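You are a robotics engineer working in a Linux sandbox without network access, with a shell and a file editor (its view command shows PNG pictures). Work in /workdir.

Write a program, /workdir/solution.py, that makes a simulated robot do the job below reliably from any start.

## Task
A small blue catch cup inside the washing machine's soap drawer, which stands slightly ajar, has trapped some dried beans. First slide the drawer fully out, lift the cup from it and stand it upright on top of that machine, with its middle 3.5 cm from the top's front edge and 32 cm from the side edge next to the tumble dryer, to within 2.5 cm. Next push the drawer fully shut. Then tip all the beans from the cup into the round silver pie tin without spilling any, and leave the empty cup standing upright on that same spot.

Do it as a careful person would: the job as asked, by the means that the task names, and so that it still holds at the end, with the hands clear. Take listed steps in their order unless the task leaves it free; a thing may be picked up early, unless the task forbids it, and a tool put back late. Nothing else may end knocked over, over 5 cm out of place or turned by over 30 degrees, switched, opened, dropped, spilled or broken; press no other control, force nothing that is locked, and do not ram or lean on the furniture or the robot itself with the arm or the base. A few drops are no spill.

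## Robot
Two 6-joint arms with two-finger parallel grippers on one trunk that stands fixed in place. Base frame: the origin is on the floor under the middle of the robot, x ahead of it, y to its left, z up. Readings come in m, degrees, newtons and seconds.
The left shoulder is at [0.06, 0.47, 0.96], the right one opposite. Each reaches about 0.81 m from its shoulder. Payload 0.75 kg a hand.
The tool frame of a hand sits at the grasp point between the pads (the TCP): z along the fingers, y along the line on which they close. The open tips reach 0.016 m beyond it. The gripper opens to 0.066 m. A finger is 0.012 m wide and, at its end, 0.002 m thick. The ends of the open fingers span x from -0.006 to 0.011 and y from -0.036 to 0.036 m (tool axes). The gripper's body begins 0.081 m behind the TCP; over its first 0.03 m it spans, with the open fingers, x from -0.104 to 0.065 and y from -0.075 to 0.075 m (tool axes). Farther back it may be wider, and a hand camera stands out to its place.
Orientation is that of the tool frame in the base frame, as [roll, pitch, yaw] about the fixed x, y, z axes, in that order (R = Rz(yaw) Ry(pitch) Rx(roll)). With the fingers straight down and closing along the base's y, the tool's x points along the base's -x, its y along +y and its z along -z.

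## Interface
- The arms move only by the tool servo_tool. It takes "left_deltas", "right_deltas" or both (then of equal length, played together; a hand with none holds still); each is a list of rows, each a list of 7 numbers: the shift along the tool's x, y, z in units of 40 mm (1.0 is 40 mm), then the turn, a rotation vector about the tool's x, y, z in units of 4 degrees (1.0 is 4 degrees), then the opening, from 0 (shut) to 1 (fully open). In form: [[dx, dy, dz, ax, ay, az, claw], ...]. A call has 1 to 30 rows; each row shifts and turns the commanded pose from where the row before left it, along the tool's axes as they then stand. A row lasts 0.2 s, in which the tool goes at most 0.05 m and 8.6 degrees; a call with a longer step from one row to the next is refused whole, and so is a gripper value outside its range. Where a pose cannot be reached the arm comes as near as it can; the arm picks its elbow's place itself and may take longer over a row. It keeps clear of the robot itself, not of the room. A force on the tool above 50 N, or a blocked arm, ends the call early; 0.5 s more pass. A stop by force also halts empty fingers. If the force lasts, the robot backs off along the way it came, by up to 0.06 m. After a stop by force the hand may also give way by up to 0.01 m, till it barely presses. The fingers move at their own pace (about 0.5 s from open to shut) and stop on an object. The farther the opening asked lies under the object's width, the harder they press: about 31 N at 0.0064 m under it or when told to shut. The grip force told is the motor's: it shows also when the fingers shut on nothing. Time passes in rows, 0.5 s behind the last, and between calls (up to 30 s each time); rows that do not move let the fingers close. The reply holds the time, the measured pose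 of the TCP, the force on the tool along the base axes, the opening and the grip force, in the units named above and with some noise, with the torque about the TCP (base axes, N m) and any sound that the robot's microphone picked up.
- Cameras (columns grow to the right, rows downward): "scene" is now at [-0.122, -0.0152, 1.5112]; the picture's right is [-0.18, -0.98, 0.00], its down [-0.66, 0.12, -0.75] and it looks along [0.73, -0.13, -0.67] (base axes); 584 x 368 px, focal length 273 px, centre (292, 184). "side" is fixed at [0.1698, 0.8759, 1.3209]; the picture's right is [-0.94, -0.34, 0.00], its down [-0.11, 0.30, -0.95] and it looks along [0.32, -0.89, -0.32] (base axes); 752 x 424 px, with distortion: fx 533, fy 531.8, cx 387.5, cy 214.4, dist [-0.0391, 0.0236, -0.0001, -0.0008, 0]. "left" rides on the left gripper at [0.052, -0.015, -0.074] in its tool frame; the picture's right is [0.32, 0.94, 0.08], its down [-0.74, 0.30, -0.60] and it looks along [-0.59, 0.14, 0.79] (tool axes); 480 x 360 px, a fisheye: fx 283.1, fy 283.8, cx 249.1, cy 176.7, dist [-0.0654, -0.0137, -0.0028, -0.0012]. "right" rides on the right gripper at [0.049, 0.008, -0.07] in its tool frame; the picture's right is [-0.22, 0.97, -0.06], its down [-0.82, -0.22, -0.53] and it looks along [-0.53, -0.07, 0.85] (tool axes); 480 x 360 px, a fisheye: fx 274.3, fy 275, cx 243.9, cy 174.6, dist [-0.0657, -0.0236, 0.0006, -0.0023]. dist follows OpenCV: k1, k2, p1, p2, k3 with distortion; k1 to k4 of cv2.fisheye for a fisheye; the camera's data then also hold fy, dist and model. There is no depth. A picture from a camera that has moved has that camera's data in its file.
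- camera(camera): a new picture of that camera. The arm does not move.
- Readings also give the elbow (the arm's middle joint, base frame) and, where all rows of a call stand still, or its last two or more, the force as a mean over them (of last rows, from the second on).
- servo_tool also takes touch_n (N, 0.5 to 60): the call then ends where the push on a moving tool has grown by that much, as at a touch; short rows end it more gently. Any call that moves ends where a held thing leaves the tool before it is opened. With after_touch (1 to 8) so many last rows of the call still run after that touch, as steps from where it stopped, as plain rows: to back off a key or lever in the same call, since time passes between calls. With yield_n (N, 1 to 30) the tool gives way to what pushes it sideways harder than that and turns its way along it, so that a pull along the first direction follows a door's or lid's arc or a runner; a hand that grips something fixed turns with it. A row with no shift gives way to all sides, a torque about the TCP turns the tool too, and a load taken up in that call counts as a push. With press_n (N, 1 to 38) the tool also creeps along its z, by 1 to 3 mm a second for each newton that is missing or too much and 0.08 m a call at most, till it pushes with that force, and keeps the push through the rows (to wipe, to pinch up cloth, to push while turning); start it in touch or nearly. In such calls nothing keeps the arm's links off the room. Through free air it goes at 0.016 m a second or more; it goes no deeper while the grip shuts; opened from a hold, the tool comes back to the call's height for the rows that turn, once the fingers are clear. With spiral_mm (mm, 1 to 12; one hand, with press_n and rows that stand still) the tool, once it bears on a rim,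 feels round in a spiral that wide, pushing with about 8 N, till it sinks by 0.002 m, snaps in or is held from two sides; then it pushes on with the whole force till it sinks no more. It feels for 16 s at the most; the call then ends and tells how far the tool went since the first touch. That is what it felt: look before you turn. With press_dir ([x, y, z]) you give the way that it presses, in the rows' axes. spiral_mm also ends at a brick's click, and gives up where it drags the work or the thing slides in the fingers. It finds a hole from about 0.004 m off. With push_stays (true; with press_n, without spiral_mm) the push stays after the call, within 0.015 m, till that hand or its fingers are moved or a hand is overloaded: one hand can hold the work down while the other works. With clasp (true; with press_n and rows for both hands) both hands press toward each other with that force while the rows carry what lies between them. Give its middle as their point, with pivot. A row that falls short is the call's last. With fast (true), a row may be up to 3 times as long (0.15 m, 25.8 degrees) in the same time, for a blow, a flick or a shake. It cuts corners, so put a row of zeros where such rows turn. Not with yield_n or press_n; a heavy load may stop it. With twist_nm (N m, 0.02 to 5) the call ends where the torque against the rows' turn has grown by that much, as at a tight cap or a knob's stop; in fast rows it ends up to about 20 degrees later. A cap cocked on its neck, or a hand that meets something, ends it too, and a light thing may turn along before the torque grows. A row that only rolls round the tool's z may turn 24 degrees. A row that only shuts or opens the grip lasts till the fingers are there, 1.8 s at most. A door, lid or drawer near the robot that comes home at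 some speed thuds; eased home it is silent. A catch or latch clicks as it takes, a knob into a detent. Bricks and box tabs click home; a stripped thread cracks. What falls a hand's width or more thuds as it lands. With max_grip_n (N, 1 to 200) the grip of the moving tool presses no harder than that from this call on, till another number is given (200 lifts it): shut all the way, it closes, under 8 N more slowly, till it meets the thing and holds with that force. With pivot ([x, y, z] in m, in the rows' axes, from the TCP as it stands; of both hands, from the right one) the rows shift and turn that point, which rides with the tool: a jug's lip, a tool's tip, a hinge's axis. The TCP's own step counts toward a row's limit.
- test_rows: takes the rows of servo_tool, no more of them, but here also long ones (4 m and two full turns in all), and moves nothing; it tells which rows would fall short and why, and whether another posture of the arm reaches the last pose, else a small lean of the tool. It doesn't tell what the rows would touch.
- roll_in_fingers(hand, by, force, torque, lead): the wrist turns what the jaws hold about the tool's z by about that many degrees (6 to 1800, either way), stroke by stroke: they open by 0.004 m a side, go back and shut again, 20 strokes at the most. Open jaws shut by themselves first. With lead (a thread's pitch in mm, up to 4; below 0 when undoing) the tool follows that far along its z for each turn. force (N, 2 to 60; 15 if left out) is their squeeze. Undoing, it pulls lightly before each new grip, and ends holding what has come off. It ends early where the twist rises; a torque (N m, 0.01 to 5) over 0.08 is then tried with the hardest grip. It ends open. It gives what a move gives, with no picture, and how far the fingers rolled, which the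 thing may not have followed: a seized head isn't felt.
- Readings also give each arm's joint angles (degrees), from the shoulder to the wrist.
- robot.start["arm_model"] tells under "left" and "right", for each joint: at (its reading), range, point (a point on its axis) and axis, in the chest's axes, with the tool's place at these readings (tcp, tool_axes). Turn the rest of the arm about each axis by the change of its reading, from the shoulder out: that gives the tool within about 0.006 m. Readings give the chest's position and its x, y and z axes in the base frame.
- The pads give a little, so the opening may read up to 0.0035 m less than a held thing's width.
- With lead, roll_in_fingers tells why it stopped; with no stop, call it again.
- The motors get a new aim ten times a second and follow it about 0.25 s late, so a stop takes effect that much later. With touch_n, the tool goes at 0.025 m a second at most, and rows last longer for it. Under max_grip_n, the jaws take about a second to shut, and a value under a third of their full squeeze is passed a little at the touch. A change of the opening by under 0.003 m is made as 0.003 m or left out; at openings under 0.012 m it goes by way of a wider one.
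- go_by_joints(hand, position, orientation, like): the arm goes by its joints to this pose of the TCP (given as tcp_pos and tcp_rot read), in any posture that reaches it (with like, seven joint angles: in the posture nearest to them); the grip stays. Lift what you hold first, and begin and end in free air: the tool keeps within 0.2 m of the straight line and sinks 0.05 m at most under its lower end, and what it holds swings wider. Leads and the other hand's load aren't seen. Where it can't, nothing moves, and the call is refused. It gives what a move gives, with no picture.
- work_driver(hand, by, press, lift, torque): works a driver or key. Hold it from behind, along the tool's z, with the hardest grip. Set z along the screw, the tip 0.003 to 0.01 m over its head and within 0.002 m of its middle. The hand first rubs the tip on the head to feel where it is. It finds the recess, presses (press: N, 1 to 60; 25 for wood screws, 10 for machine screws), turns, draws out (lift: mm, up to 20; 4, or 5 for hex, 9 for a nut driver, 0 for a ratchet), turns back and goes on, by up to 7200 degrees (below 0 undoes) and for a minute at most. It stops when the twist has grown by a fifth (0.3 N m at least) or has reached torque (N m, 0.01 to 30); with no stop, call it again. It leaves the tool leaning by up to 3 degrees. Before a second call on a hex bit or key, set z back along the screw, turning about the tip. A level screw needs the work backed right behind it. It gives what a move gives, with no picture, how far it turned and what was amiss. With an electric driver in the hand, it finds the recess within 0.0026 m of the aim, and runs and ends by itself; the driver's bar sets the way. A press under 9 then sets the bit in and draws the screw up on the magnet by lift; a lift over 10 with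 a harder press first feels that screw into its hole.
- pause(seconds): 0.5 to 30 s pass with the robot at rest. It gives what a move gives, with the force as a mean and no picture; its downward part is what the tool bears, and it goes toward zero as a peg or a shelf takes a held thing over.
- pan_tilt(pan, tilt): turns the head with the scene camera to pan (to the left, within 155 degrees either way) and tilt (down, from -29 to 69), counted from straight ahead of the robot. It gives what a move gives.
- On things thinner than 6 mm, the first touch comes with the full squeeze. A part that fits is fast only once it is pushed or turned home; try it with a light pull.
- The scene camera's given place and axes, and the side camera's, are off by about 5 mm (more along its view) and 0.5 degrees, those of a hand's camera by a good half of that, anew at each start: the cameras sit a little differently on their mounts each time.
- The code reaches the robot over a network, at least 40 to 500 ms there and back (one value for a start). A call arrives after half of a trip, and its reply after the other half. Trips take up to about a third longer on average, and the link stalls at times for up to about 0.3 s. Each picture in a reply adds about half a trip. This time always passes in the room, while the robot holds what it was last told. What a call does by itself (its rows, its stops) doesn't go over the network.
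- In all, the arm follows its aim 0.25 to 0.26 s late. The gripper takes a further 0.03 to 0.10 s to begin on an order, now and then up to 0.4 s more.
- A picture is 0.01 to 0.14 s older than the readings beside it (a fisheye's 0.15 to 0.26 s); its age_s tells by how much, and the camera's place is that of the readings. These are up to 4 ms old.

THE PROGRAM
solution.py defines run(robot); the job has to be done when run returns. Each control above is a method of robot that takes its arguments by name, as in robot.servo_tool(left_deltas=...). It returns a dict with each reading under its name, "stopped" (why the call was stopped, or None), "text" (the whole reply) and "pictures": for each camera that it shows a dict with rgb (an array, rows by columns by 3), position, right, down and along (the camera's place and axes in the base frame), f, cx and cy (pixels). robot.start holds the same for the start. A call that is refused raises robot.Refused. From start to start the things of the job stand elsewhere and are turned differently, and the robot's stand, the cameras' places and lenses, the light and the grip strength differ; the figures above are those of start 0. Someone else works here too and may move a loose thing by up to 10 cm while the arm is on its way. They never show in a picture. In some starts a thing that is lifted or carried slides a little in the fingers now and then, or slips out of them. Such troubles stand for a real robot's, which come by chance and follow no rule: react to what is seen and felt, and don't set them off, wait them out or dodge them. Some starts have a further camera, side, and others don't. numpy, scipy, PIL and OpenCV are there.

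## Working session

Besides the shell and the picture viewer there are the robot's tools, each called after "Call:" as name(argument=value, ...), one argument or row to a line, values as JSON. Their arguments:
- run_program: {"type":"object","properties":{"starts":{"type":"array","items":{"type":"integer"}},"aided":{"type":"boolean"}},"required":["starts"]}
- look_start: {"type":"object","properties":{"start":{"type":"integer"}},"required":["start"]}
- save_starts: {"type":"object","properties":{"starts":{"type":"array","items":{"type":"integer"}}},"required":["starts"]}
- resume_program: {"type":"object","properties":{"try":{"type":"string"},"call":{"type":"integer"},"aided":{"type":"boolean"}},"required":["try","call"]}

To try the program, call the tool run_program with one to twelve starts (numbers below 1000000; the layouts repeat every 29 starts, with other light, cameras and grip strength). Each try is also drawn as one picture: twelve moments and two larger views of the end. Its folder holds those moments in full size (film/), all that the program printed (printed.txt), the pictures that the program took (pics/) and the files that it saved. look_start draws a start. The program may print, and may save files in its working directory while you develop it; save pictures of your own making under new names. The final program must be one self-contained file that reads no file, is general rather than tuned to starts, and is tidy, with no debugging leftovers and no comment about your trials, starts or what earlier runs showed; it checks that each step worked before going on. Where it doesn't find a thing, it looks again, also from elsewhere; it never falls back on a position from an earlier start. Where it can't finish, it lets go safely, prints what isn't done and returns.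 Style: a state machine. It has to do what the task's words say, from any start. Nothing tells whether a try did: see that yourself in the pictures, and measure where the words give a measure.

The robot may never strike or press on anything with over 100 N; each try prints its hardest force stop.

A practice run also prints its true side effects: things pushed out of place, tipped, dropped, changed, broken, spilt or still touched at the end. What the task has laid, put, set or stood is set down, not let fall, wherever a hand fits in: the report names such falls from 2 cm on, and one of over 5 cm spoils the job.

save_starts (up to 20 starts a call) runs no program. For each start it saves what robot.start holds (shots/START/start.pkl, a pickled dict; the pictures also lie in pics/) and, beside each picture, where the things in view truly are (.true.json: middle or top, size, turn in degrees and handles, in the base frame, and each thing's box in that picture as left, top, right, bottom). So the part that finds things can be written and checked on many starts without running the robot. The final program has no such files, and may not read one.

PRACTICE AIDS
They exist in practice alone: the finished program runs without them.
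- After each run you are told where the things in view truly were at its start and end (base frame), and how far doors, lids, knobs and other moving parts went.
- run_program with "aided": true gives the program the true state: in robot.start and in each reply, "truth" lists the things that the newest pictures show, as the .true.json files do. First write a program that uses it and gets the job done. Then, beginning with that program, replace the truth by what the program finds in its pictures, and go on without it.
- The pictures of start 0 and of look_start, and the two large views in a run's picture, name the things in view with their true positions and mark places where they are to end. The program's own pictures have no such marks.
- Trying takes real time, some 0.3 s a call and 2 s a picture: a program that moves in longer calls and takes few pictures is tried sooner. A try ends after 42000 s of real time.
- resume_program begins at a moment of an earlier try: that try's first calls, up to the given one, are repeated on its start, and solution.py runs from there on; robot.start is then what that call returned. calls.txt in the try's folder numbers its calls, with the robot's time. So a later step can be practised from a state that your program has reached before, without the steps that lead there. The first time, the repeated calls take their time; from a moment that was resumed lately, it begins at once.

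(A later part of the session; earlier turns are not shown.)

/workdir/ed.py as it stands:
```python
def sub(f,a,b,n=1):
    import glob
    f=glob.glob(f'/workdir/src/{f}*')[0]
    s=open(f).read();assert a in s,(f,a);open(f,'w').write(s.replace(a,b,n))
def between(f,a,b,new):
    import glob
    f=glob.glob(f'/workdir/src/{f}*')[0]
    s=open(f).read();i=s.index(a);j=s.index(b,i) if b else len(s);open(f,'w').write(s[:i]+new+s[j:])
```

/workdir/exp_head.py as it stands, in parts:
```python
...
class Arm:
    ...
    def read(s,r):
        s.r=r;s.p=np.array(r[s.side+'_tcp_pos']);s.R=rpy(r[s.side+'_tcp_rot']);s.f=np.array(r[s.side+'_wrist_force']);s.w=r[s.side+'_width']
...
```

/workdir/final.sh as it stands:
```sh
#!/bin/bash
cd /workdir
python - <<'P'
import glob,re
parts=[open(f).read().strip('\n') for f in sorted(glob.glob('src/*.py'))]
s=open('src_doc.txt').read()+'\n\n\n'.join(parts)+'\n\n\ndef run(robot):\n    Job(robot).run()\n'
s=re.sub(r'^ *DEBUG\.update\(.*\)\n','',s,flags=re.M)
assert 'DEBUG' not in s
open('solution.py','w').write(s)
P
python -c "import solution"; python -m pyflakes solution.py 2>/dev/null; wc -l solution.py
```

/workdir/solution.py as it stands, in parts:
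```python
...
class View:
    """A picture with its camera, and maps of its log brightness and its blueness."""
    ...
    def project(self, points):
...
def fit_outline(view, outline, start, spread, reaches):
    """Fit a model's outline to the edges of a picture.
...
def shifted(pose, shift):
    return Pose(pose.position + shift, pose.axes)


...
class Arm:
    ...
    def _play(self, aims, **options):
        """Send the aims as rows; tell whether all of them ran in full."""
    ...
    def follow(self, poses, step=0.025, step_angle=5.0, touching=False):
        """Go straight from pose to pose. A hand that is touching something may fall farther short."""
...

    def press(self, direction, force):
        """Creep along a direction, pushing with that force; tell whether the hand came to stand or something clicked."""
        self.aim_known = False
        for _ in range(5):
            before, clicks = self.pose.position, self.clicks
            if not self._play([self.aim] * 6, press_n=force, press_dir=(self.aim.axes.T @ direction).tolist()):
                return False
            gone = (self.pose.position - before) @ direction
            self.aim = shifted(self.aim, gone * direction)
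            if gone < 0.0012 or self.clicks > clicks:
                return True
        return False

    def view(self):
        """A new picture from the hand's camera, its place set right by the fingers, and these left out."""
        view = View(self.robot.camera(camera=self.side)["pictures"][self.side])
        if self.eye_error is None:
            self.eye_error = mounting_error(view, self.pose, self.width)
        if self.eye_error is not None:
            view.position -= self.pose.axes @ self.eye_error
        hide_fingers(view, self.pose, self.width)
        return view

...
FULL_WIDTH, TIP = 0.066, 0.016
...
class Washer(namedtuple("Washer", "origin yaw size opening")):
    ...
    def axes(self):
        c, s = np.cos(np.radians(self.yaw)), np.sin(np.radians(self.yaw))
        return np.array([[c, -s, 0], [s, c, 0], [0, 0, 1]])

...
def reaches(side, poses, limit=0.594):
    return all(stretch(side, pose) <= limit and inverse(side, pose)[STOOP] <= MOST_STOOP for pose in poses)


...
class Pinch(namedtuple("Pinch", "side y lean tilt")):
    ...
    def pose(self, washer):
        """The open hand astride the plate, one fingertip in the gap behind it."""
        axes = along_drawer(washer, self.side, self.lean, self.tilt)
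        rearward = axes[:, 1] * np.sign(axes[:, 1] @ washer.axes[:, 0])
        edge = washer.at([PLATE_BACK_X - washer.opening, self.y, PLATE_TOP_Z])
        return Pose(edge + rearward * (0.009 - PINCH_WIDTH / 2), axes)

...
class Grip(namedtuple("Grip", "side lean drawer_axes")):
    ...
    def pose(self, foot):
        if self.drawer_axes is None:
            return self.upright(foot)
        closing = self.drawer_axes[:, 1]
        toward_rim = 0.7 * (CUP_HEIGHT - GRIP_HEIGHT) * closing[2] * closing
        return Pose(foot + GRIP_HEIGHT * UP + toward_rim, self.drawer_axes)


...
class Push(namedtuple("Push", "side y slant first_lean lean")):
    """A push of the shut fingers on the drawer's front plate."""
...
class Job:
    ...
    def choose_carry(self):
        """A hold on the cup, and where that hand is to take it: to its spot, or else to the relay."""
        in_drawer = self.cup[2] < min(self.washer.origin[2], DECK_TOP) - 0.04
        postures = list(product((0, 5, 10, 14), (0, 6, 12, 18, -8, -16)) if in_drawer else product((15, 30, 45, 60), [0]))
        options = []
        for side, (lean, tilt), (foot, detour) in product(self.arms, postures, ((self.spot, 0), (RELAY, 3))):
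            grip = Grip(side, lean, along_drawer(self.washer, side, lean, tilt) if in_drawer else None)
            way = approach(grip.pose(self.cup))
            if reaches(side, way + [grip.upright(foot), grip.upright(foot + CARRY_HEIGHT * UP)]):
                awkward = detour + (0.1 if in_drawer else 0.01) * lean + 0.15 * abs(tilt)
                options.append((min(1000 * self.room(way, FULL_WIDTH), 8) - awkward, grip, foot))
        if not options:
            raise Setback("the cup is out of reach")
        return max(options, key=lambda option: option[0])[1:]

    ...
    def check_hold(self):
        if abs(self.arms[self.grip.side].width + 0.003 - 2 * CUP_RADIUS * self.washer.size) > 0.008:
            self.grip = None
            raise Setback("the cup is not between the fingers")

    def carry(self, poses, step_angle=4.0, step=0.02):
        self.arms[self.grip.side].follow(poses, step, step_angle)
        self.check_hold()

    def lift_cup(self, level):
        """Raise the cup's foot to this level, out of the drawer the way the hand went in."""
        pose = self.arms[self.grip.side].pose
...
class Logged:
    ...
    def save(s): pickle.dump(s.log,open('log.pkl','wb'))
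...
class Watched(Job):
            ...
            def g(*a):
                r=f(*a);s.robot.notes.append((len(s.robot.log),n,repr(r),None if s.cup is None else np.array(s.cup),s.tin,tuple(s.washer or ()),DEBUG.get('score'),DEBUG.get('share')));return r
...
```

```bash
cd /workdir && python - <<'E'
from ed import *
between('30','    def press(self','    def view(self','''    def press(self, direction, force):
        """Creep along a direction with that force, and a moment beyond a click; tell whether the hand met a stop."""
        self.aim_known, clicks = False, self.clicks
        for _ in range(6):
            before, clicked = self.pose.position, self.clicks > clicks
            aims = [self.aim] * (2 if clicked else 6)
            if not self._play(aims, press_n=force, press_dir=(self.aim.axes.T @ direction).tolist()):
                return False
            gone = (self.pose.position - before) @ direction
            self.aim = shifted(self.aim, gone * direction)
            if gone < 0.0012 or clicked:
                return True
        return False

''')
sub('70','''        self.arms[self.grip.side].follow(poses, step, step_angle)
        self.check_hold()
''','''        try:
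            self.arms[self.grip.side].follow(poses, step, step_angle)
        finally:
            self.check_hold()
''')
E
./final.sh; awk 'length>130' solution.py | wc -l; awk 'length>120' solution.py | wc -l; head -20 solution.py; tail -8 solution.py
```

```text
1182 solution.py
0
6
"""Take the catch cup out of a washing machine's soap drawer and empty its beans into a pie tin.

The head's camera finds the machine, the tin and the cup; a hand's camera guides the last
centimetres of each grasp. Job is the state machine that does the steps and checks each of them.
"""

from collections import namedtuple
from contextlib import suppress
from itertools import product

import cv2
import numpy as np
from scipy import ndimage
from scipy.spatial.transform import Rotation

UP = np.array([0.0, 0.0, 1.0])


# ---------------------------------------------------------------- geometry helpers

                if self.washer and np.linalg.norm((arm.pose.position - SHOULDER[arm.side])[:2]) > 0.26:
                    arm.set_claw(min(arm.width + 0.015, FULL_WIDTH))
                    self.withdraw(arm)
        self.grip = None


def run(robot):
    Job(robot).run()
```

```bash
cd /workdir && python - <<'E'
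import ast,re,collections
s=open('solution.py').read();t=ast.parse(s)
words=collections.Counter(re.findall(r'[A-Za-z_]\w*',re.sub(r'#.*','',s)))
defs=[n.name for n in ast.walk(t) if isinstance(n,(ast.FunctionDef,ast.ClassDef))]+[n.id for n in ast.walk(t) if isinstance(n,ast.Name) and isinstance(n.ctx,ast.Store)]+[n.attr for n in ast.walk(t) if isinstance(n,ast.Attribute) and isinstance(n.ctx,ast.Store)]
print('once:',sorted({d for d in defs if words[d]<2}))
for f in ast.walk(t):
    if isinstance(f,ast.FunctionDef):
        st={n.id for n in ast.walk(f) if isinstance(n,ast.Name) and isinstance(n.ctx,ast.Store)}|{a.arg for a in f.args.args}
        ld={n.id for n in ast.walk(f) if isinstance(n,ast.Name) and isinstance(n.ctx,ast.Load)}
        if st-ld-{'_','self'}:print(f.name,st-ld)
E
awk 'length>120{print FILENAME":"FNR": "$0}' src/*.py; grep -n "self.rgb\|view.rgb" solution.py; grep -n -B1 -A1 "^$" solution.py | awk -F'[-:]' 'BEGIN{p=0} /^[0-9]+:$/{if($1==p+1)c++;else c=1;p=$1;if(c>2)print "3 blanks",$1}'
```

```text
once: []
src/40_washer.py:22:         far, near = (np.stack([x, sign * (width / 2 + y), TIP - along], 1) for x, y in ((low, inner), (high, 0.555 * along)))
src/40_washer.py:24:         edges += [(far[1:], far[1:] + [0.001, 0, 0]), (near[1:], near[1:] - [0.001, 0, 0]), (end, end + [0, sign * 0.001, 0])]
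src/40_washer.py:39:         return [(view.light, 0.25, *(pose.position + (points + shift) @ pose.axes.T for points in pair)) for pair in edges]
src/60_finders.py:62:     fit = fit_outline(view, outline, [*foot, 0, 0, -pixel], [0.01, 0.01, doubt, 300 * doubt, 300 * doubt, pixel], reaches)
src/70_job.py:337:         for push in map(Push._make, product(self.arms, (-0.11, -0.17, -0.05), (0, 25, -25), (35, 22, 10), (35, 45, 55))):
src/70_job.py:352:         postures = list(product((0, 5, 10, 14), (0, 6, 12, 18, -8, -16)) if in_drawer else product((15, 30, 45, 60), [0]))
60:        self.rgb = rgb / np.maximum(np.median(rgb[bright], 0), 1)
61:        red, blue = self.rgb[..., 0], self.rgb[..., 2]
62:        self.light = np.log(self.rgb.mean(2) + 0.12)
```

```bash
cd /workdir && python - <<'E'
from ed import *
sub('40','''        far, near = (np.stack([x, sign * (width / 2 + y), TIP - along], 1) for x, y in ((low, inner), (high, 0.555 * along)))
''','''        far = np.stack([low, sign * (width / 2 + inner), TIP - along], 1)
        near = np.stack([high, sign * (width / 2 + 0.555 * along), TIP - along], 1)
''')
sub('40','''(near[1:], near[1:] - [0.001, 0, 0]), (end,''','''(near[1:], near[1:] - [0.001, 0, 0]),
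                  (end,''')
sub('40','''for points in pair)) for pair in edges]''','''for points in pair))
                for pair in edges]''')
sub('60','''    fit = fit_outline(view, outline, [*foot, 0, 0, -pixel], [0.01, 0.01, doubt, 300 * doubt, 300 * doubt, pixel], reaches)
''','''    spread = [0.01, 0.01, doubt, 300 * doubt, 300 * doubt, pixel]
    fit = fit_outline(view, outline, [*foot, 0, 0, -pixel], spread, reaches)
''')
sub('70','''        for push in map(Push._make, product(self.arms, (-0.11, -0.17, -0.05), (0, 25, -25), (35, 22, 10), (35, 45, 55))):
''','''        choices = product(self.arms, (-0.11, -0.17, -0.05), (0, 25, -25), (35, 22, 10), (35, 45, 55))
        for push in map(Push._make, choices):
''')
sub('70','''        postures = list(product((0, 5, 10, 14), (0, 6, 12, 18, -8, -16)) if in_drawer else product((15, 30, 45, 60), [0]))
''','''        leans, tilts = ((0, 5, 10, 14), (0, 6, 12, 18, -8, -16)) if in_drawer else ((15, 30, 45, 60), (0,))
''')
sub('70','for side, (lean, tilt), (foot, detour) in product(self.arms, postures,','for side, lean, tilt, (foot, detour) in product(self.arms, leans, tilts,')
sub('10','self.rgb','rgb',9)
# a local name must not hide the function reaches()
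sub('10','reaches','ranges',9);sub('40','reaches','ranges',9);sub('60','reaches','ranges',9)
E
./final.sh; awk 'length>120' solution.py | wc -l; grep -n "ranges" solution.py | cut -c1-110; python -c "
print([(s,s%29) for s in (3020,3051,3081,3112,3143,3173,3204,3236,3269,3301,3333,3336)])"
cat > judge.py <<'E'
G={0:(.503,-.106),1:(.517,-.061),2:(.501,-.006),3:(.518,-.150),4:(.462,-.160),5:(.518,-.131),6:(.581,-.109),7:(.508,-.252),8:(.551,-.275),9:(.521,-.114),10:(.481,-.257),11:(.508,-.152),12:(.501,-.219),13:(.557,-.152),14:(.551,-.104),15:(.486,-.081),16:(.550,-.142),17:(.491,-.151),18:(.504,-.160),19:(.513,-.196),20:(.557,-.162),21:(.485,-.250),22:(.480,-.112),23:(.507,-.275),24:(.486,-.197),25:(.494,-.189),26:(.475,-.276),27:(.445,-.241),28:(.496,-.197)}
import sys,math
# usage: judge.py start:x,y ...
for a in sys.argv[1:]:
    s,p=a.split(':');x,y=map(float,p.split(','));g=G[int(s)%29];print(s,'%.0f mm'%(1000*math.hypot(x-g[0],y-g[1])),end='; ')
E
```

```text
1187 solution.py
0
109:def fit_outline(view, outline, start, spread, ranges):
123:    for reach in ranges:
490:def fit_washer(view, guess, pivot, twist, spread, ranges):
500:    fit = fit_outline(view, outline, [0, 0, 0, guess.yaw, guess.size, guess.opening, *twist], spread, rang
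683:    ranges = np.maximum(np.array([0.005, 0.003, 0.002, 0.0012]) / pixel, 2).round()
685:    fit = fit_outline(view, outline, [*foot, 0, 0, -pixel], spread, ranges)
[(3020, 4), (3051, 6), (3081, 7), (3112, 9), (3143, 11), (3173, 12), (3204, 14), (3236, 17), (3269, 21), (3301, 24), (3333, 27), (3336, 1)]
```

Call:
run_program(
  starts=[3020,3051,3081,3112,3143,3173,3204,3236,3269,3301,3333,3336],
)

```text
start 3020: the program ran to its end; ended at 285 s after 174 calls; force stops 0; side effects: none; picture: runs/020_start3020/film.png
truly, at the start (base frame, m): washing machine soap drawer middle [0.484, 0.048, 0.75], slid to 0.039 (shut 0.0, open 0.195); humidity cup middle [0.511, 0.087, 0.746], turned 173.0 degrees; washing machine top top [0.692, -0.16, 0.828], turned -97.0 degrees; pie tin middle [0.539, 0.053, 0.846], turned -86.0 degrees; washing machine program dial middle [0.412, -0.121, 0.756], turned to -0.0 degrees (shut 0.0, open 315.0); tumble dryer start button middle [0.446, 0.248, 0.741], slid to -0.0 (shut 0.0, open 0.002); washing machine power button middle [0.402, -0.272, 0.741], slid to -0.0 (shut 0.0, open 0.002)
truly, at the end (base frame, m): washing machine soap drawer middle [0.522, 0.043, 0.75], slid to -0.0 (shut 0.0, open 0.195); humidity cup middle [0.46, -0.159, 0.853], turned 142.0 degrees; washing machine top top [0.692, -0.16, 0.828], turned -97.0 degrees; pie tin middle [0.539, 0.053, 0.846], turned -86.0 degrees; wash room light switch middle [0.216, -0.872, 1.192], turned to 50.0 degrees (shut 0.0, open 50.0); washing machine start button middle [0.389, -0.374, 0.741], slid to -0.0 (shut 0.0, open 0.002); tumble dryer program dial middle [0.469, 0.501, 0.756], turned to -0.0 degrees (shut 0.0, open 315.0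)
truly, parts that move: washing machine soap drawer slides from 0 (shut) to 195 (open) mm: 39 at the start, -0 to 195.1 on the way, -0 at the end; washing machine program dial turns from 0 (shut) to 315 (open) degrees: -0 at the start, -0 to -0 on the way, -0 at the end; tumble dryer start button slides from 0 (shut) to 2 (open) mm: -0 at the start, -0 to -0 on the way, -0 at the end; washing machine power button slides from 0 (shut) to 2 (open) mm: -0 at the start, -0 to -0 on the way, -0 at the end; tumble dryer program dial turns from 0 (shut) to 315 (open) degrees: -0 at the start, -0 to -0 on the way, -0 at the end; wash room light switch turns from 0 (shut) to 50 (open) degrees: 50 at the start, 50 to 50 on the way, 50 at the end; washing machine start button slides from 0 (shut) to 2 (open) mm: -0 at the start, -0 to -0 on the way, -0 at the end; washing machine door turns from 0 (shut) to 130 (open) degrees: 0 at the start, 0 to 0 on the way, 0 at the end
check_empty: the cup is not where it was
The job is done.

start 3051: the program ran to its end; ended at 287 s after 194 calls; force stops 0; side effects: none; picture: runs/020_start3051/film.png
truly, at the start (base frame, m): washing machine soap drawer middle [0.559, 0.098, 0.759], slid to 0.0392 (shut 0.0, open 0.196); humidity cup middle [0.577, 0.143, 0.755], turned -175.0 degrees; washing machine top top [0.807, -0.062, 0.837], turned -85.0 degrees; pie tin middle [0.653, 0.099, 0.856], turned -168.0 degrees; tumble dryer start button middle [0.48, 0.287, 0.75], slid to -0.0 (shut 0.0, open 0.002); washing machine program dial middle [0.524, -0.082, 0.766], turned to -0.0 degrees (shut 0.0, open 315.0)
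truly, at the end (base frame, m): washing machine soap drawer middle [0.597, 0.101, 0.759], slid to 0.0005 (shut 0.0, open 0.196); humidity cup middle [0.573, -0.106, 0.862], turned 141.0 degrees; washing machine top top [0.807, -0.062, 0.837], turned -85.0 degrees; pie tin middle [0.653, 0.099, 0.856], turned -168.0 degrees; tumble dryer program dial middle [0.449, 0.54, 0.766], turned to -0.0 degrees (shut 0.0, open 315.0)
truly, parts that move: washing machine soap drawer slides from 0 (shut) to 196 (open) mm: 39.2 at the start, -0 to 195.8 on the way, 0.5 at the end; tumble dryer start button slides from 0 (shut) to 2 (open) mm: -0 at the start, -0 to -0 on the way, -0 at the end; washing machine program dial turns from 0 (shut) to 315 (open) degrees: -0 at the start, -0 to -0 on the way, -0 at the end; tumble dryer program dial turns from 0 (shut) to 315 (open) degrees: -0 at the start, -0 to -0 on the way, -0 at the end; tumble dryer power button slides from 0 (shut) to 2 (open) mm: -0 at the start, -0 to -0 on the way, -0 at the end; washing machine power button slides from 0 (shut) to 2 (open) mm: -0 at the start, -0 to -0 on the way, -0 at the end; washing machine door turns from 0 (shut) to 130 (open) degrees: 0 at the start, 0 to 0 on the way, 0 at the end; washing machine start button slides from 0 (shut) to 2 (open) mm: -0 at the start, -0 to -0 on the way, -0 at the end
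The job is done.

start 3081: the program ran to its end; ended at 213 s after 134 calls; force stops 0; side effects: none; picture: runs/020_start3081/film.png
truly, at the start (base frame, m): washing machine soap drawer middle [0.525, -0.046, 0.776], slid to 0.04 (shut 0.0, open 0.2); humidity cup middle [0.552, -0.005, 0.773], turned 174.0 degrees; washing machine top top [0.744, -0.254, 0.856], turned -96.0 degrees; pie tin middle [0.684, -0.071, 0.875], turned 148.0 degrees; washing machine program dial middle [0.456, -0.221, 0.783], turned to -0.0 degrees (shut 0.0, open 315.0); tumble dryer start button middle [0.481, 0.158, 0.767], slid to -0.0 (shut 0.0, open 0.002)
truly, at the end (base frame, m): washing machine soap drawer middle [0.564, -0.05, 0.776], slid to -0.0 (shut 0.0, open 0.2); humidity cup middle [0.499, -0.249, 0.882], turned 114.0 degrees; washing machine top top [0.744, -0.254, 0.856], turned -96.0 degrees; pie tin middle [0.684, -0.071, 0.875], turned 148.0 degrees; tumble dryer program dial middle [0.498, 0.418, 0.783], turned to -0.0 degrees (shut 0.0, open 315.0); washing machine power button middle [0.449, -0.376, 0.767], slid to -0.0 (shut 0.0, open 0.002)
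truly, parts that move: washing machine soap drawer slides from 0 (shut) to 200 (open) mm: 40 at the start, -0 to 200 on the way, -0 at the end; washing machine program dial turns from 0 (shut) to 315 (open) degrees: -0 at the start, -0 to -0 on the way, -0 at the end; tumble dryer start button slides from 0 (shut) to 2 (open) mm: -0 at the start, -0 to -0 on the way, -0 at the end; tumble dryer program dial turns from 0 (shut) to 315 (open) degrees: -0 at the start, -0 to -0 on the way, -0 at the end; washing machine start button slides from 0 (shut) to 2 (open) mm: -0 at the start, -0 to -0 on the way, -0 at the end; washing machine power button slides from 0 (shut) to 2 (open) mm: -0 at the start, -0 to -0 on the way, -0 at the end; tumble dryer power button slides from 0 (shut) to 2 (open) mm: -0 at the start, -0 to -0 on the way, -0 at the end; washing machine door turns from 0 (shut) to 130 (open) degrees: 0 at the start, 0 to 0 on the way, 0 at the end
The job is done.

start 3112: the program ran to its end; ended at 304 s after 214 calls; force stops 0; side effects: none; picture: runs/020_start3112/film.png
truly, at the start (base frame, m): washing machine soap drawer middle [0.5, 0.091, 0.775], slid to 0.04 (shut 0.0, open 0.2); humidity cup middle [0.519, 0.137, 0.771], turned -175.0 degrees; washing machine top top [0.753, -0.074, 0.855], turned -85.0 degrees; pie tin middle [0.668, 0.089, 0.874], turned -9.0 degrees; washing machine program dial middle [0.464, -0.093, 0.782], turned to -0.0 degrees (shut 0.0, open 315.0); tumble dryer start button middle [0.42, 0.284, 0.766], slid to -0.0 (shut 0.0, open 0.002); tumble dryer power button middle [0.411, 0.389, 0.766], slid to -0.0 (shut 0.0, open 0.002)
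truly, at the end (base frame, m): washing machine soap drawer middle [0.54, 0.094, 0.775], slid to -0.0 (shut 0.0, open 0.2); humidity cup middle [0.514, -0.113, 0.88], turned 152.0 degrees; washing machine top top [0.753, -0.074, 0.855], turned -85.0 degrees; pie tin middle [0.668, 0.089, 0.874], turned -9.0 degrees; tumble dryer program dial middle [0.389, 0.543, 0.782], turned to -0.0 degrees (shut 0.0, open 315.0); wash room light switch middle [0.426, -0.888, 1.228], turned to 50.0 degrees (shut 0.0, open 50.0)
truly, parts that move: washing machine soap drawer slides from 0 (shut) to 200 (open) mm: 40 at the start, -0 to 200 on the way, -0 at the end; washing machine program dial turns from 0 (shut) to 315 (open) degrees: -0 at the start, -0 to -0 on the way, -0 at the end; tumble dryer start button slides from 0 (shut) to 2 (open) mm: -0 at the start, -0 to -0 on the way, -0 at the end; tumble dryer power button slides from 0 (shut) to 2 (open) mm: -0 at the start, -0 to -0 on the way, -0 at the end; tumble dryer program dial turns from 0 (shut) to 315 (open) degrees: -0 at the start, -0 to -0 on the way, -0 at the end; wash room light switch turns from 0 (shut) to 50 (open) degrees: 50 at the start, 50 to 50 on the way, 50 at the end; washing machine power button slides from 0 (shut) to 2 (open) mm: -0 at the start, -0 to -0 on the way, -0 at the end; washing machine door turns from 0 (shut) to 130 (open) degrees: 0 at the start, 0 to 0 on the way, 0 at the end
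check_empty: the cup is not where it was
The job is done.

start 3143: the program ran to its end; ended at 268 s after 165 calls; force stops 0; side effects: none; picture: runs/020_start3143/film.png
truly, at the start (base frame, m): washing machine soap drawer middle [0.514, 0.053, 0.766], slid to 0.04 (shut 0.0, open 0.2); humidity cup middle [0.539, 0.096, 0.763], turned 178.0 degrees; washing machine top top [0.744, -0.142, 0.847], turned -92.0 degrees; pie tin middle [0.578, 0.042, 0.865], turned 19.0 degrees; washing machine program dial middle [0.455, -0.125, 0.773], turned to -0.0 degrees (shut 0.0, open 315.0); tumble dryer power button middle [0.464, 0.36, 0.757], slid to -0.0 (shut 0.0, open 0.002)
truly, at the end (base frame, m): washing machine soap drawer middle [0.554, 0.052, 0.766], slid to -0.0 (shut 0.0, open 0.2); humidity cup middle [0.507, -0.154, 0.872], turned 138.0 degrees; washing machine top top [0.744, -0.142, 0.847], turned -92.0 degrees; pie tin middle [0.602, -0.003, 0.865], turned 19.0 degrees; tumble dryer program dial middle [0.462, 0.516, 0.773], turned to -0.0 degrees (shut 0.0, open 315.0); washing machine start button middle [0.452, -0.385, 0.757], slid to -0.0 (shut 0.0, open 0.002); wash room light switch middle [0.316, -0.908, 1.22], turned to 50.0 degrees (shut 0.0, open 50.0)
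truly, parts that move: washing machine soap drawer slides from 0 (shut) to 200 (open) mm: 40 at the start, -0 to 200 on the way, -0 at the end; washing machine program dial turns from 0 (shut) to 315 (open) degrees: -0 at the start, -0 to -0 on the way, -0 at the end; tumble dryer power button slides from 0 (shut) to 2 (open) mm: -0 at the start, -0 to -0 on the way, -0 at the end; tumble dryer program dial turns from 0 (shut) to 315 (open) degrees: -0 at the start, -0 to -0 on the way, -0 at the end; washing machine start button slides from 0 (shut) to 2 (open) mm: -0 at the start, -0 to -0 on the way, -0 at the end; wash room light switch turns from 0 (shut) to 50 (open) degrees: 50 at the start, 50 to 50 on the way, 50 at the end; washing machine power button slides from 0 (shut) to 2 (open) mm: -0 at the start, -0 to -0 on the way, -0 at the end; tumble dryer start button slides from 0 (shut) to 2 (open) mm: -0 at the start, -0 to -0 on the way, -0 at the end
The job is done.

start 3173: the program ran to its end; ended at 191 s after 137 calls; force stops 0; side effects: none; picture: runs/020_start3173/film.png
truly, at the start (base frame, m): washing machine soap drawer middle [0.518, -0.012, 0.76], slid to 0.0394 (shut 0.0, open 0.197); humidity cup middle [0.544, 0.028, 0.757], turned 174.0 degrees; washing machine top top [0.733, -0.217, 0.84], turned -96.0 degrees; pie tin middle [0.66, -0.051, 0.858], turned 163.0 degrees; drink bottle cap middle [0.524, -0.425, 0.999], turned 79.0 degrees; washing machine program dial middle [0.45, -0.184, 0.767], turned to -0.0 degrees (shut 0.0, open 315.0); drink bottle middle [0.524, -0.425, 0.922], turned 79.0 degrees; washing machine power button middle [0.443, -0.337, 0.751], slid to -0.0 (shut 0.0, open 0.002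); tumble dryer start button middle [0.474, 0.189, 0.751], slid to -0.0 (shut 0.0, open 0.002)
truly, at the end (base frame, m): washing machine soap drawer middle [0.557, -0.016, 0.76], slid to -0.0 (shut 0.0, open 0.197); humidity cup middle [0.495, -0.219, 0.864], turned 119.0 degrees; washing machine top top [0.733, -0.217, 0.84], turned -96.0 degrees; pie tin middle [0.66, -0.051, 0.858], turned 163.0 degrees; drink bottle cap middle [0.524, -0.425, 0.999], turned 79.0 degrees; drink bottle middle [0.524, -0.425, 0.922], turned 79.0 degrees; washing machine start button middle [0.433, -0.44, 0.751], slid to -0.0 (shut 0.0, open 0.002); tumble dryer program dial middle [0.491, 0.445, 0.767], turned to -0.0 degrees (shut 0.0, open 315.0)
truly, parts that move: washing machine soap drawer slides from 0 (shut) to 197 (open) mm: 39.4 at the start, -0 to 197 on the way, -0 at the end; washing machine program dial turns from 0 (shut) to 315 (open) degrees: -0 at the start, -0 to -0 on the way, -0 at the end; washing machine power button slides from 0 (shut) to 2 (open) mm: -0 at the start, -0 to -0 on the way, -0 at the end; tumble dryer start button slides from 0 (shut) to 2 (open) mm: -0 at the start, -0 to -0 on the way, -0 at the end; tumble dryer program dial turns from 0 (shut) to 315 (open) degrees: -0 at the start, -0 to -0 on the way, -0 at the end; washing machine start button slides from 0 (shut) to 2 (open) mm: -0 at the start, -0 to -0 on the way, -0 at the end; tumble dryer power button slides from 0 (shut) to 2 (open) mm: -0 at the start, -0 to -0 on the way, -0 at the end; washing machine door turns from 0 (shut) to 130 (open) degrees: 0 at the start, 0 to 0 on the way, 0 at the end
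The job is done.

start 3204: the program ran to its end; ended at 271 s after 174 calls; force stops 0; side effects: none; picture: runs/020_start3204/film.png
truly, at the start (base frame, m): washing machine soap drawer middle [0.537, 0.103, 0.764], slid to 0.0393 (shut 0.0, open 0.196); humidity cup middle [0.557, 0.147, 0.761], turned -177.0 degrees; washing machine top top [0.78, -0.067, 0.843], turned -87.0 degrees; pie tin middle [0.668, 0.101, 0.862], turned -143.0 degrees; washing machine program dial middle [0.496, -0.077, 0.771], turned to -0.0 degrees (shut 0.0, open 315.0); tumble dryer start button middle [0.465, 0.295, 0.755], slid to -0.0 (shut 0.0, open 0.002); tumble dryer power button middle [0.459, 0.398, 0.755], slid to -0.0 (shut 0.0, open 0.002)
truly, at the end (base frame, m): washing machine soap drawer middle [0.576, 0.105, 0.764], slid to -0.0 (shut 0.0, open 0.196); humidity cup middle [0.539, -0.102, 0.868], turned 139.0 degrees; washing machine top top [0.78, -0.067, 0.843], turned -87.0 degrees; pie tin middle [0.668, 0.101, 0.862], turned -143.0 degrees; tumble dryer program dial middle [0.443, 0.55, 0.771], turned to -0.0 degrees (shut 0.0, open 315.0)
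truly, parts that move: washing machine soap drawer slides from 0 (shut) to 196 (open) mm: 39.3 at the start, -0 to 196.4 on the way, -0 at the end; washing machine program dial turns from 0 (shut) to 315 (open) degrees: -0 at the start, -0 to -0 on the way, -0 at the end; tumble dryer start button slides from 0 (shut) to 2 (open) mm: -0 at the start, -0 to -0 on the way, -0 at the end; tumble dryer power button slides from 0 (shut) to 2 (open) mm: -0 at the start, -0 to -0 on the way, -0 at the end; tumble dryer program dial turns from 0 (shut) to 315 (open) degrees: -0 at the start, -0 to -0 on the way, -0 at the end; washing machine power button slides from 0 (shut) to 2 (open) mm: -0 at the start, -0 to -0 on the way, -0 at the end; washing machine door turns from 0 (shut) to 130 (open) degrees: 0 at the start, 0 to 0 on the way, 0 at the end; washing machine start button slides from 0 (shut) to 2 (open) mm: -0 at the start, -0 to -0 on the way, -0 at the end
The job is done.

start 3236: the program ran to its end; ended at 305 s after 189 calls; force stops 0; side effects: none; picture: runs/020_start3236/film.png
truly, at the start (base frame, m): washing machine soap drawer middle [0.502, 0.056, 0.759], slid to 0.0392 (shut 0.0, open 0.196); humidity cup middle [0.527, 0.098, 0.756], turned 176.0 degrees; washing machine top top [0.722, -0.14, 0.838], turned -94.0 degrees; pie tin middle [0.639, 0.032, 0.856], turned 22.0 degrees; washing machine program dial middle [0.44, -0.117, 0.766], turned to -0.0 degrees (shut 0.0, open 315.0); tumble dryer start button middle [0.452, 0.255, 0.75], slid to -0.0 (shut 0.0, open 0.002); tumble dryer power button middle [0.459, 0.358, 0.75], slid to -0.0 (shut 0.0, open 0.002); washing machine power button middle [0.438,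 -0.269, 0.75], slid to -0.0 (shut 0.0, open 0.002)
truly, at the end (base frame, m): washing machine soap drawer middle [0.541, 0.054, 0.759], slid to -0.0 (shut 0.0, open 0.196); humidity cup middle [0.488, -0.149, 0.862], turned 137.0 degrees; washing machine top top [0.722, -0.14, 0.838], turned -94.0 degrees; pie tin middle [0.639, 0.032, 0.856], turned 22.0 degrees; tumble dryer program dial middle [0.461, 0.51, 0.766], turned to -0.0 degrees (shut 0.0, open 315.0)
truly, parts that move: washing machine soap drawer slides from 0 (shut) to 196 (open) mm: 39.2 at the start, -0 to 195.9 on the way, -0 at the end; washing machine program dial turns from 0 (shut) to 315 (open) degrees: -0 at the start, -0 to -0 on the way, -0 at the end; tumble dryer start button slides from 0 (shut) to 2 (open) mm: -0 at the start, -0 to -0 on the way, -0 at the end; tumble dryer power button slides from 0 (shut) to 2 (open) mm: -0 at the start, -0 to -0 on the way, -0 at the end; washing machine power button slides from 0 (shut) to 2 (open) mm: -0 at the start, -0 to -0 on the way, -0 at the end; tumble dryer program dial turns from 0 (shut) to 315 (open) degrees: -0 at the start, -0 to -0 on the way, -0 at the end; washing machine start button slides from 0 (shut) to 2 (open) mm: -0 at the start, -0 to -0 on the way, -0 at the end; washing machine door turns from 0 (shut) to 130 (open) degrees: 0 at the start, 0 to 0 on the way, 0 at the end
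The job is done.

start 3269: the program ran to its end; ended at 251 s after 138 calls; force stops 0; side effects: none; picture: runs/020_start3269/film.png
truly, at the start (base frame, m): washing machine soap drawer middle [0.495, -0.047, 0.788], slid to 0.0407 (shut 0.0, open 0.203); humidity cup middle [0.521, -0.003, 0.785], turned 177.0 degrees; washing machine top top [0.725, -0.25, 0.87], turned -93.0 degrees; pie tin middle [0.56, -0.07, 0.889], turned -107.0 degrees; washing machine program dial middle [0.432, -0.227, 0.795], turned to -0.0 degrees (shut 0.0, open 315.0); tumble dryer start button middle [0.442, 0.16, 0.779], slid to -0.0 (shut 0.0, open 0.002); baking box middle [0.535, -0.476, 0.934], turned 73.0 degrees; washing machine power button middle [0.43, -0.385, 0.779], slid to -0.0 (shut 0.0, open 0.002); tumble dryer power button middle [0.449, 0.266, 0.779], slid to -0.0 (shut 0.0, open 0.002)
truly, at the end (base frame, m): washing machine soap drawer middle [0.535, -0.049, 0.788], slid to 0.0006 (shut 0.0, open 0.203); humidity cup middle [0.479, -0.248, 0.896], turned 114.0 degrees; washing machine top top [0.725, -0.25, 0.87], turned -93.0 degrees; pie tin middle [0.56, -0.07, 0.889], turned -107.0 degrees; baking box middle [0.535, -0.476, 0.934], turned 73.0 degrees; tumble dryer program dial middle [0.45, 0.424, 0.795], turned to -0.0 degrees (shut 0.0, open 315.0); washing machine power button middle [0.43, -0.385, 0.779], slid to -0.0 (shut 0.0, open 0.002); preserving jar middle [0.668, -0.374, 0.957], turned 39.0 degrees
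truly, parts that move: washing machine soap drawer slides from 0 (shut) to 203 (open) mm: 40.7 at the start, -0 to 203.4 on the way, 0.6 at the end; washing machine program dial turns from 0 (shut) to 315 (open) degrees: -0 at the start, -0 to -0 on the way, -0 at the end; tumble dryer start button slides from 0 (shut) to 2 (open) mm: -0 at the start, -0 to -0 on the way, -0 at the end; washing machine power button slides from 0 (shut) to 2 (open) mm: -0 at the start, -0 to -0 on the way, -0 at the end; tumble dryer power button slides from 0 (shut) to 2 (open) mm: -0 at the start, -0 to -0 on the way, -0 at the end; tumble dryer program dial turns from 0 (shut) to 315 (open) degrees: -0 at the start, -0 to -0 on the way, -0 at the end; washing machine start button slides from 0 (shut) to 2 (open) mm: -0 at the start, -0 to -0 on the way, -0 at the end; washing machine door turns from 0 (shut) to 130 (open) degrees: 0 at the start, 0 to 0 on the way, 0 at the end
The job is done.

start 3301: the program ran to its end; ended at 242 s after 143 calls; force stops 0; side effects: none; picture: runs/020_start3301/film.png
truly, at the start (base frame, m): washing machine soap drawer middle [0.495, 0.008, 0.777], slid to 0.04 (shut 0.0, open 0.2); humidity cup middle [0.521, 0.051, 0.773], turned 177.0 degrees; washing machine top top [0.722, -0.191, 0.857], turned -93.0 degrees; pie tin middle [0.569, -0.012, 0.876], turned 112.0 degrees; washing machine program dial middle [0.433, -0.169, 0.784], turned to -0.0 degrees (shut 0.0, open 315.0); tumble dryer start button middle [0.443, 0.211, 0.768], slid to -0.0 (shut 0.0, open 0.002)
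truly, at the end (base frame, m): washing machine soap drawer middle [0.535, 0.006, 0.777], slid to -0.0 (shut 0.0, open 0.2); humidity cup middle [0.484, -0.196, 0.882], turned 121.0 degrees; washing machine top top [0.722, -0.191, 0.857], turned -93.0 degrees; pie tin middle [0.569, -0.012, 0.876], turned 112.0 degrees; preserving jar middle [0.522, -0.428, 0.904], turned 116.0 degrees; tumble dryer program dial middle [0.451, 0.471, 0.784], turned to -0.0 degrees (shut 0.0, open 315.0); washing machine power button middle [0.432, -0.324, 0.768], slid to -0.0 (shut 0.0, open 0.002); tumble dryer power button middle [0.45, 0.316, 0.768], slid to -0.0 (shut 0.0, open 0.002)
truly, parts that move: washing machine soap drawer slides from 0 (shut) to 200 (open) mm: 40 at the start, -0 to 200 on the way, -0 at the end; washing machine program dial turns from 0 (shut) to 315 (open) degrees: -0 at the start, -0 to -0 on the way, -0 at the end; tumble dryer start button slides from 0 (shut) to 2 (open) mm: -0 at the start, -0 to -0 on the way, -0 at the end; tumble dryer program dial turns from 0 (shut) to 315 (open) degrees: -0 at the start, -0 to -0 on the way, -0 at the end; tumble dryer power button slides from 0 (shut) to 2 (open) mm: -0 at the start, -0 to -0 on the way, -0 at the end; washing machine start button slides from 0 (shut) to 2 (open) mm: -0 at the start, -0 to -0 on the way, -0 at the end; washing machine power button slides from 0 (shut) to 2 (open) mm: -0 at the start, -0 to -0 on the way, -0 at the end; washing machine door turns from 0 (shut) to 130 (open) degrees: 0 at the start, 0 to 0 on the way, 0 at the end
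The job is done.

start 3333: the program ran to its end; ended at 245 s after 171 calls; force stops 1, the hardest at 50 N; side effects: none; picture: runs/020_start3333/film.png
truly, at the start (base frame, m): washing machine soap drawer middle [0.587, -0.092, 0.775], slid to 0.04 (shut 0.0, open 0.2); humidity cup middle [0.634, -0.077, 0.771], turned 136.0 degrees; washing machine top top [0.627, -0.391, 0.855], turned -134.0 degrees; pie tin middle [0.698, -0.264, 0.874], turned 66.0 degrees; washing machine program dial middle [0.424, -0.185, 0.782], turned to -0.0 degrees (shut 0.0, open 315.0); washing machine power button middle [0.321, -0.301, 0.766], slid to -0.0 (shut 0.0, open 0.002); washing machine start button middle [0.247, -0.376, 0.766], slid to -0.0 (shut 0.0, open 0.002); can of soup middle [0.568, -0.448, 0.91], turned -100.0 degrees
truly, at the end (base frame, m): washing machine soap drawer middle [0.616, -0.12, 0.775], slid to -0.0 (shut 0.0, open 0.2); humidity cup middle [0.443, -0.236, 0.88], turned 139.0 degrees; washing machine top top [0.627, -0.391, 0.855], turned -134.0 degrees; pie tin middle [0.698, -0.264, 0.874], turned 66.0 degrees; can of soup middle [0.568, -0.448, 0.91], turned -100.0 degrees; washing machine start button middle [0.247, -0.376, 0.766], slid to -0.0 (shut 0.0, open 0.002); washing machine power button middle [0.321, -0.301, 0.766], slid to -0.0 (shut 0.0, open 0.002)
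truly, parts that move: washing machine soap drawer slides from 0 (shut) to 200 (open) mm: 40 at the start, -0 to 200 on the way, -0 at the end; washing machine program dial turns from 0 (shut) to 315 (open) degrees: -0 at the start, -0 to -0 on the way, -0 at the end; washing machine power button slides from 0 (shut) to 2 (open) mm: -0 at the start, -0 to -0 on the way, -0 at the end; washing machine start button slides from 0 (shut) to 2 (open) mm: -0 at the start, -0 to -0 on the way, -0 at the end; tumble dryer start button slides from 0 (shut) to 2 (open) mm: -0 at the start, -0 to -0 on the way, -0 at the end; tumble dryer power button slides from 0 (shut) to 2 (open) mm: -0 at the start, -0 to -0 on the way, -0 at the end; tumble dryer program dial turns from 0 (shut) to 315 (open) degrees: -0 at the start, -0 to -0 on the way, -0 at the end; washing machine door turns from 0 (shut) to 130 (open) degrees: 0 at the start, 0 to 0 on the way, 0 at the end
The job is done.

start 3336: the program ran to its end; ended at 306 s after 175 calls; force stops 0; side effects: none; picture: runs/020_start3336/film.png
truly, at the start (base frame, m): washing machine soap drawer middle [0.529, 0.142, 0.782], slid to 0.0409 (shut 0.0, open 0.204); humidity cup middle [0.555, 0.185, 0.779], turned 176.0 degrees; washing machine top top [0.758, -0.064, 0.864], turned -94.0 degrees; pie tin middle [0.684, 0.144, 0.883], turned 163.0 degrees; wash room light switch middle [0.302, -0.835, 1.245], turned to 50.0 degrees (shut 0.0, open 50.0); tumble dryer start button middle [0.478, 0.349, 0.773], slid to -0.0 (shut 0.0, open 0.002); washing machine start button middle [0.454, -0.304, 0.773], slid to -0.0 (shut 0.0, open 0.002)
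truly, at the end (base frame, m): washing machine soap drawer middle [0.569, 0.139, 0.782], slid to -0.0 (shut 0.0, open 0.204); humidity cup middle [0.519, -0.061, 0.89], turned 148.0 degrees; washing machine top top [0.758, -0.064, 0.864], turned -94.0 degrees; pie tin middle [0.684, 0.144, 0.883], turned 163.0 degrees; wash room light switch middle [0.302, -0.835, 1.245], turned to 50.0 degrees (shut 0.0, open 50.0); tumble dryer program dial middle [0.487, 0.615, 0.789], turned to -0.0 degrees (shut 0.0, open 315.0); tumble dryer start button middle [0.478, 0.349, 0.773], slid to -0.0 (shut 0.0, open 0.002)
truly, parts that move: washing machine soap drawer slides from 0 (shut) to 204 (open) mm: 40.9 at the start, -0 to 204.4 on the way, -0 at the end; wash room light switch turns from 0 (shut) to 50 (open) degrees: 50 at the start, 50 to 50 on the way, 50 at the end; tumble dryer start button slides from 0 (shut) to 2 (open) mm: -0 at the start, -0 to -0 on the way, -0 at the end; washing machine start button slides from 0 (shut) to 2 (open) mm: -0 at the start, -0 to -0 on the way, -0 at the end; tumble dryer program dial turns from 0 (shut) to 315 (open) degrees: -0 at the start, -0 to -0 on the way, -0 at the end; washing machine program dial turns from 0 (shut) to 315 (open) degrees: -0 at the start, -0 to -0 on the way, -0 at the end; washing machine power button slides from 0 (shut) to 2 (open) mm: -0 at the start, -0 to -0 on the way, -0 at the end; washing machine door turns from 0 (shut) to 130 (open) degrees: 0 at the start, 0 to 0 on the way, 0 at the end
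The job is done.
```

```bash
cd /workdir && cp solution.py final_v1.py && python judge.py 3020:.46,-.159 3051:.573,-.106 3081:.499,-.249 3112:.514,-.113 3143:.507,-.154 3173:.495,-.219 3204:.539,-.102 3236:.488,-.149 3269:.479,-.248 3301:.484,-.196 3333:.443,-.236 3336:.519,-.061; echo; ls runs/020_start3020/pics | tail -8; python - <<'E'
import glob,json,numpy as np,cv2
from PIL import Image
from solution import View
from judge import G
tin={3020:(.539,.053,.846),3051:(.653,.099,.856),3081:(.684,-.071,.875),3112:(.668,.089,.874),3143:(.602,-.003,.865),3173:(.66,-.051,.858),3204:(.668,.101,.862),3236:(.639,.032,.856),3269:(.56,-.07,.889),3301:(.569,-.012,.876),3333:(.698,-.264,.874),3336:(.684,.144,.883)}
A=[];B=[]
for s,t in tin.items():
    f=sorted(glob.glob(f'runs/020_start{s}/pics/*scene.png'))[-1]
    p=json.load(open(f[:-4]+'.json'));p['rgb']=im=np.array(Image.open(f).convert('RGB'))
    u,v=View(p).project((np.array(t)+[*G[s%29],t[2]-.1])/2).astype(int)
    c=cv2.resize(im[v-50:v+50,u-66:u+66],None,fx=3,fy=3,interpolation=cv2.INTER_CUBIC);cv2.putText(c,str(s),(4,18),0,.6,(255,255,0),2);A.append(c)
    hs=[g for g in sorted(glob.glob(f'runs/020_start{s}/pics/*.png')) if g.endswith(('left.png','right.png'))]
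    hs=[g for g in hs if json.load(open(g[:-4]+'.json'))['along'][2]<-.93 and json.load(open(g[:-4]+'.json'))['position'][2]>t[2]+.15] or hs
    c=cv2.resize(np.array(Image.open(hs[-1]).convert('RGB')),(400,300));cv2.putText(c,str(s),(4,18),0,.6,(255,255,0),2);B.append(c)
for n,L in (('a',A),('b',B)):Image.fromarray(np.vstack([np.hstack(L[i:i+4]) for i in (0,4,8)])).save(f'v/{n}.png')
E
```

```text
3020 2 mm; 3051 9 mm; 3081 9 mm; 3112 7 mm; 3143 2 mm; 3173 6 mm; 3204 12 mm; 3236 4 mm; 3269 6 mm; 3301 2 mm; 3333 5 mm; 3336 2 mm; 
195_scene.json
195_scene.png
198_right.json
198_right.png
202_scene.json
202_scene.png
203_scene.json
203_scene.png
```

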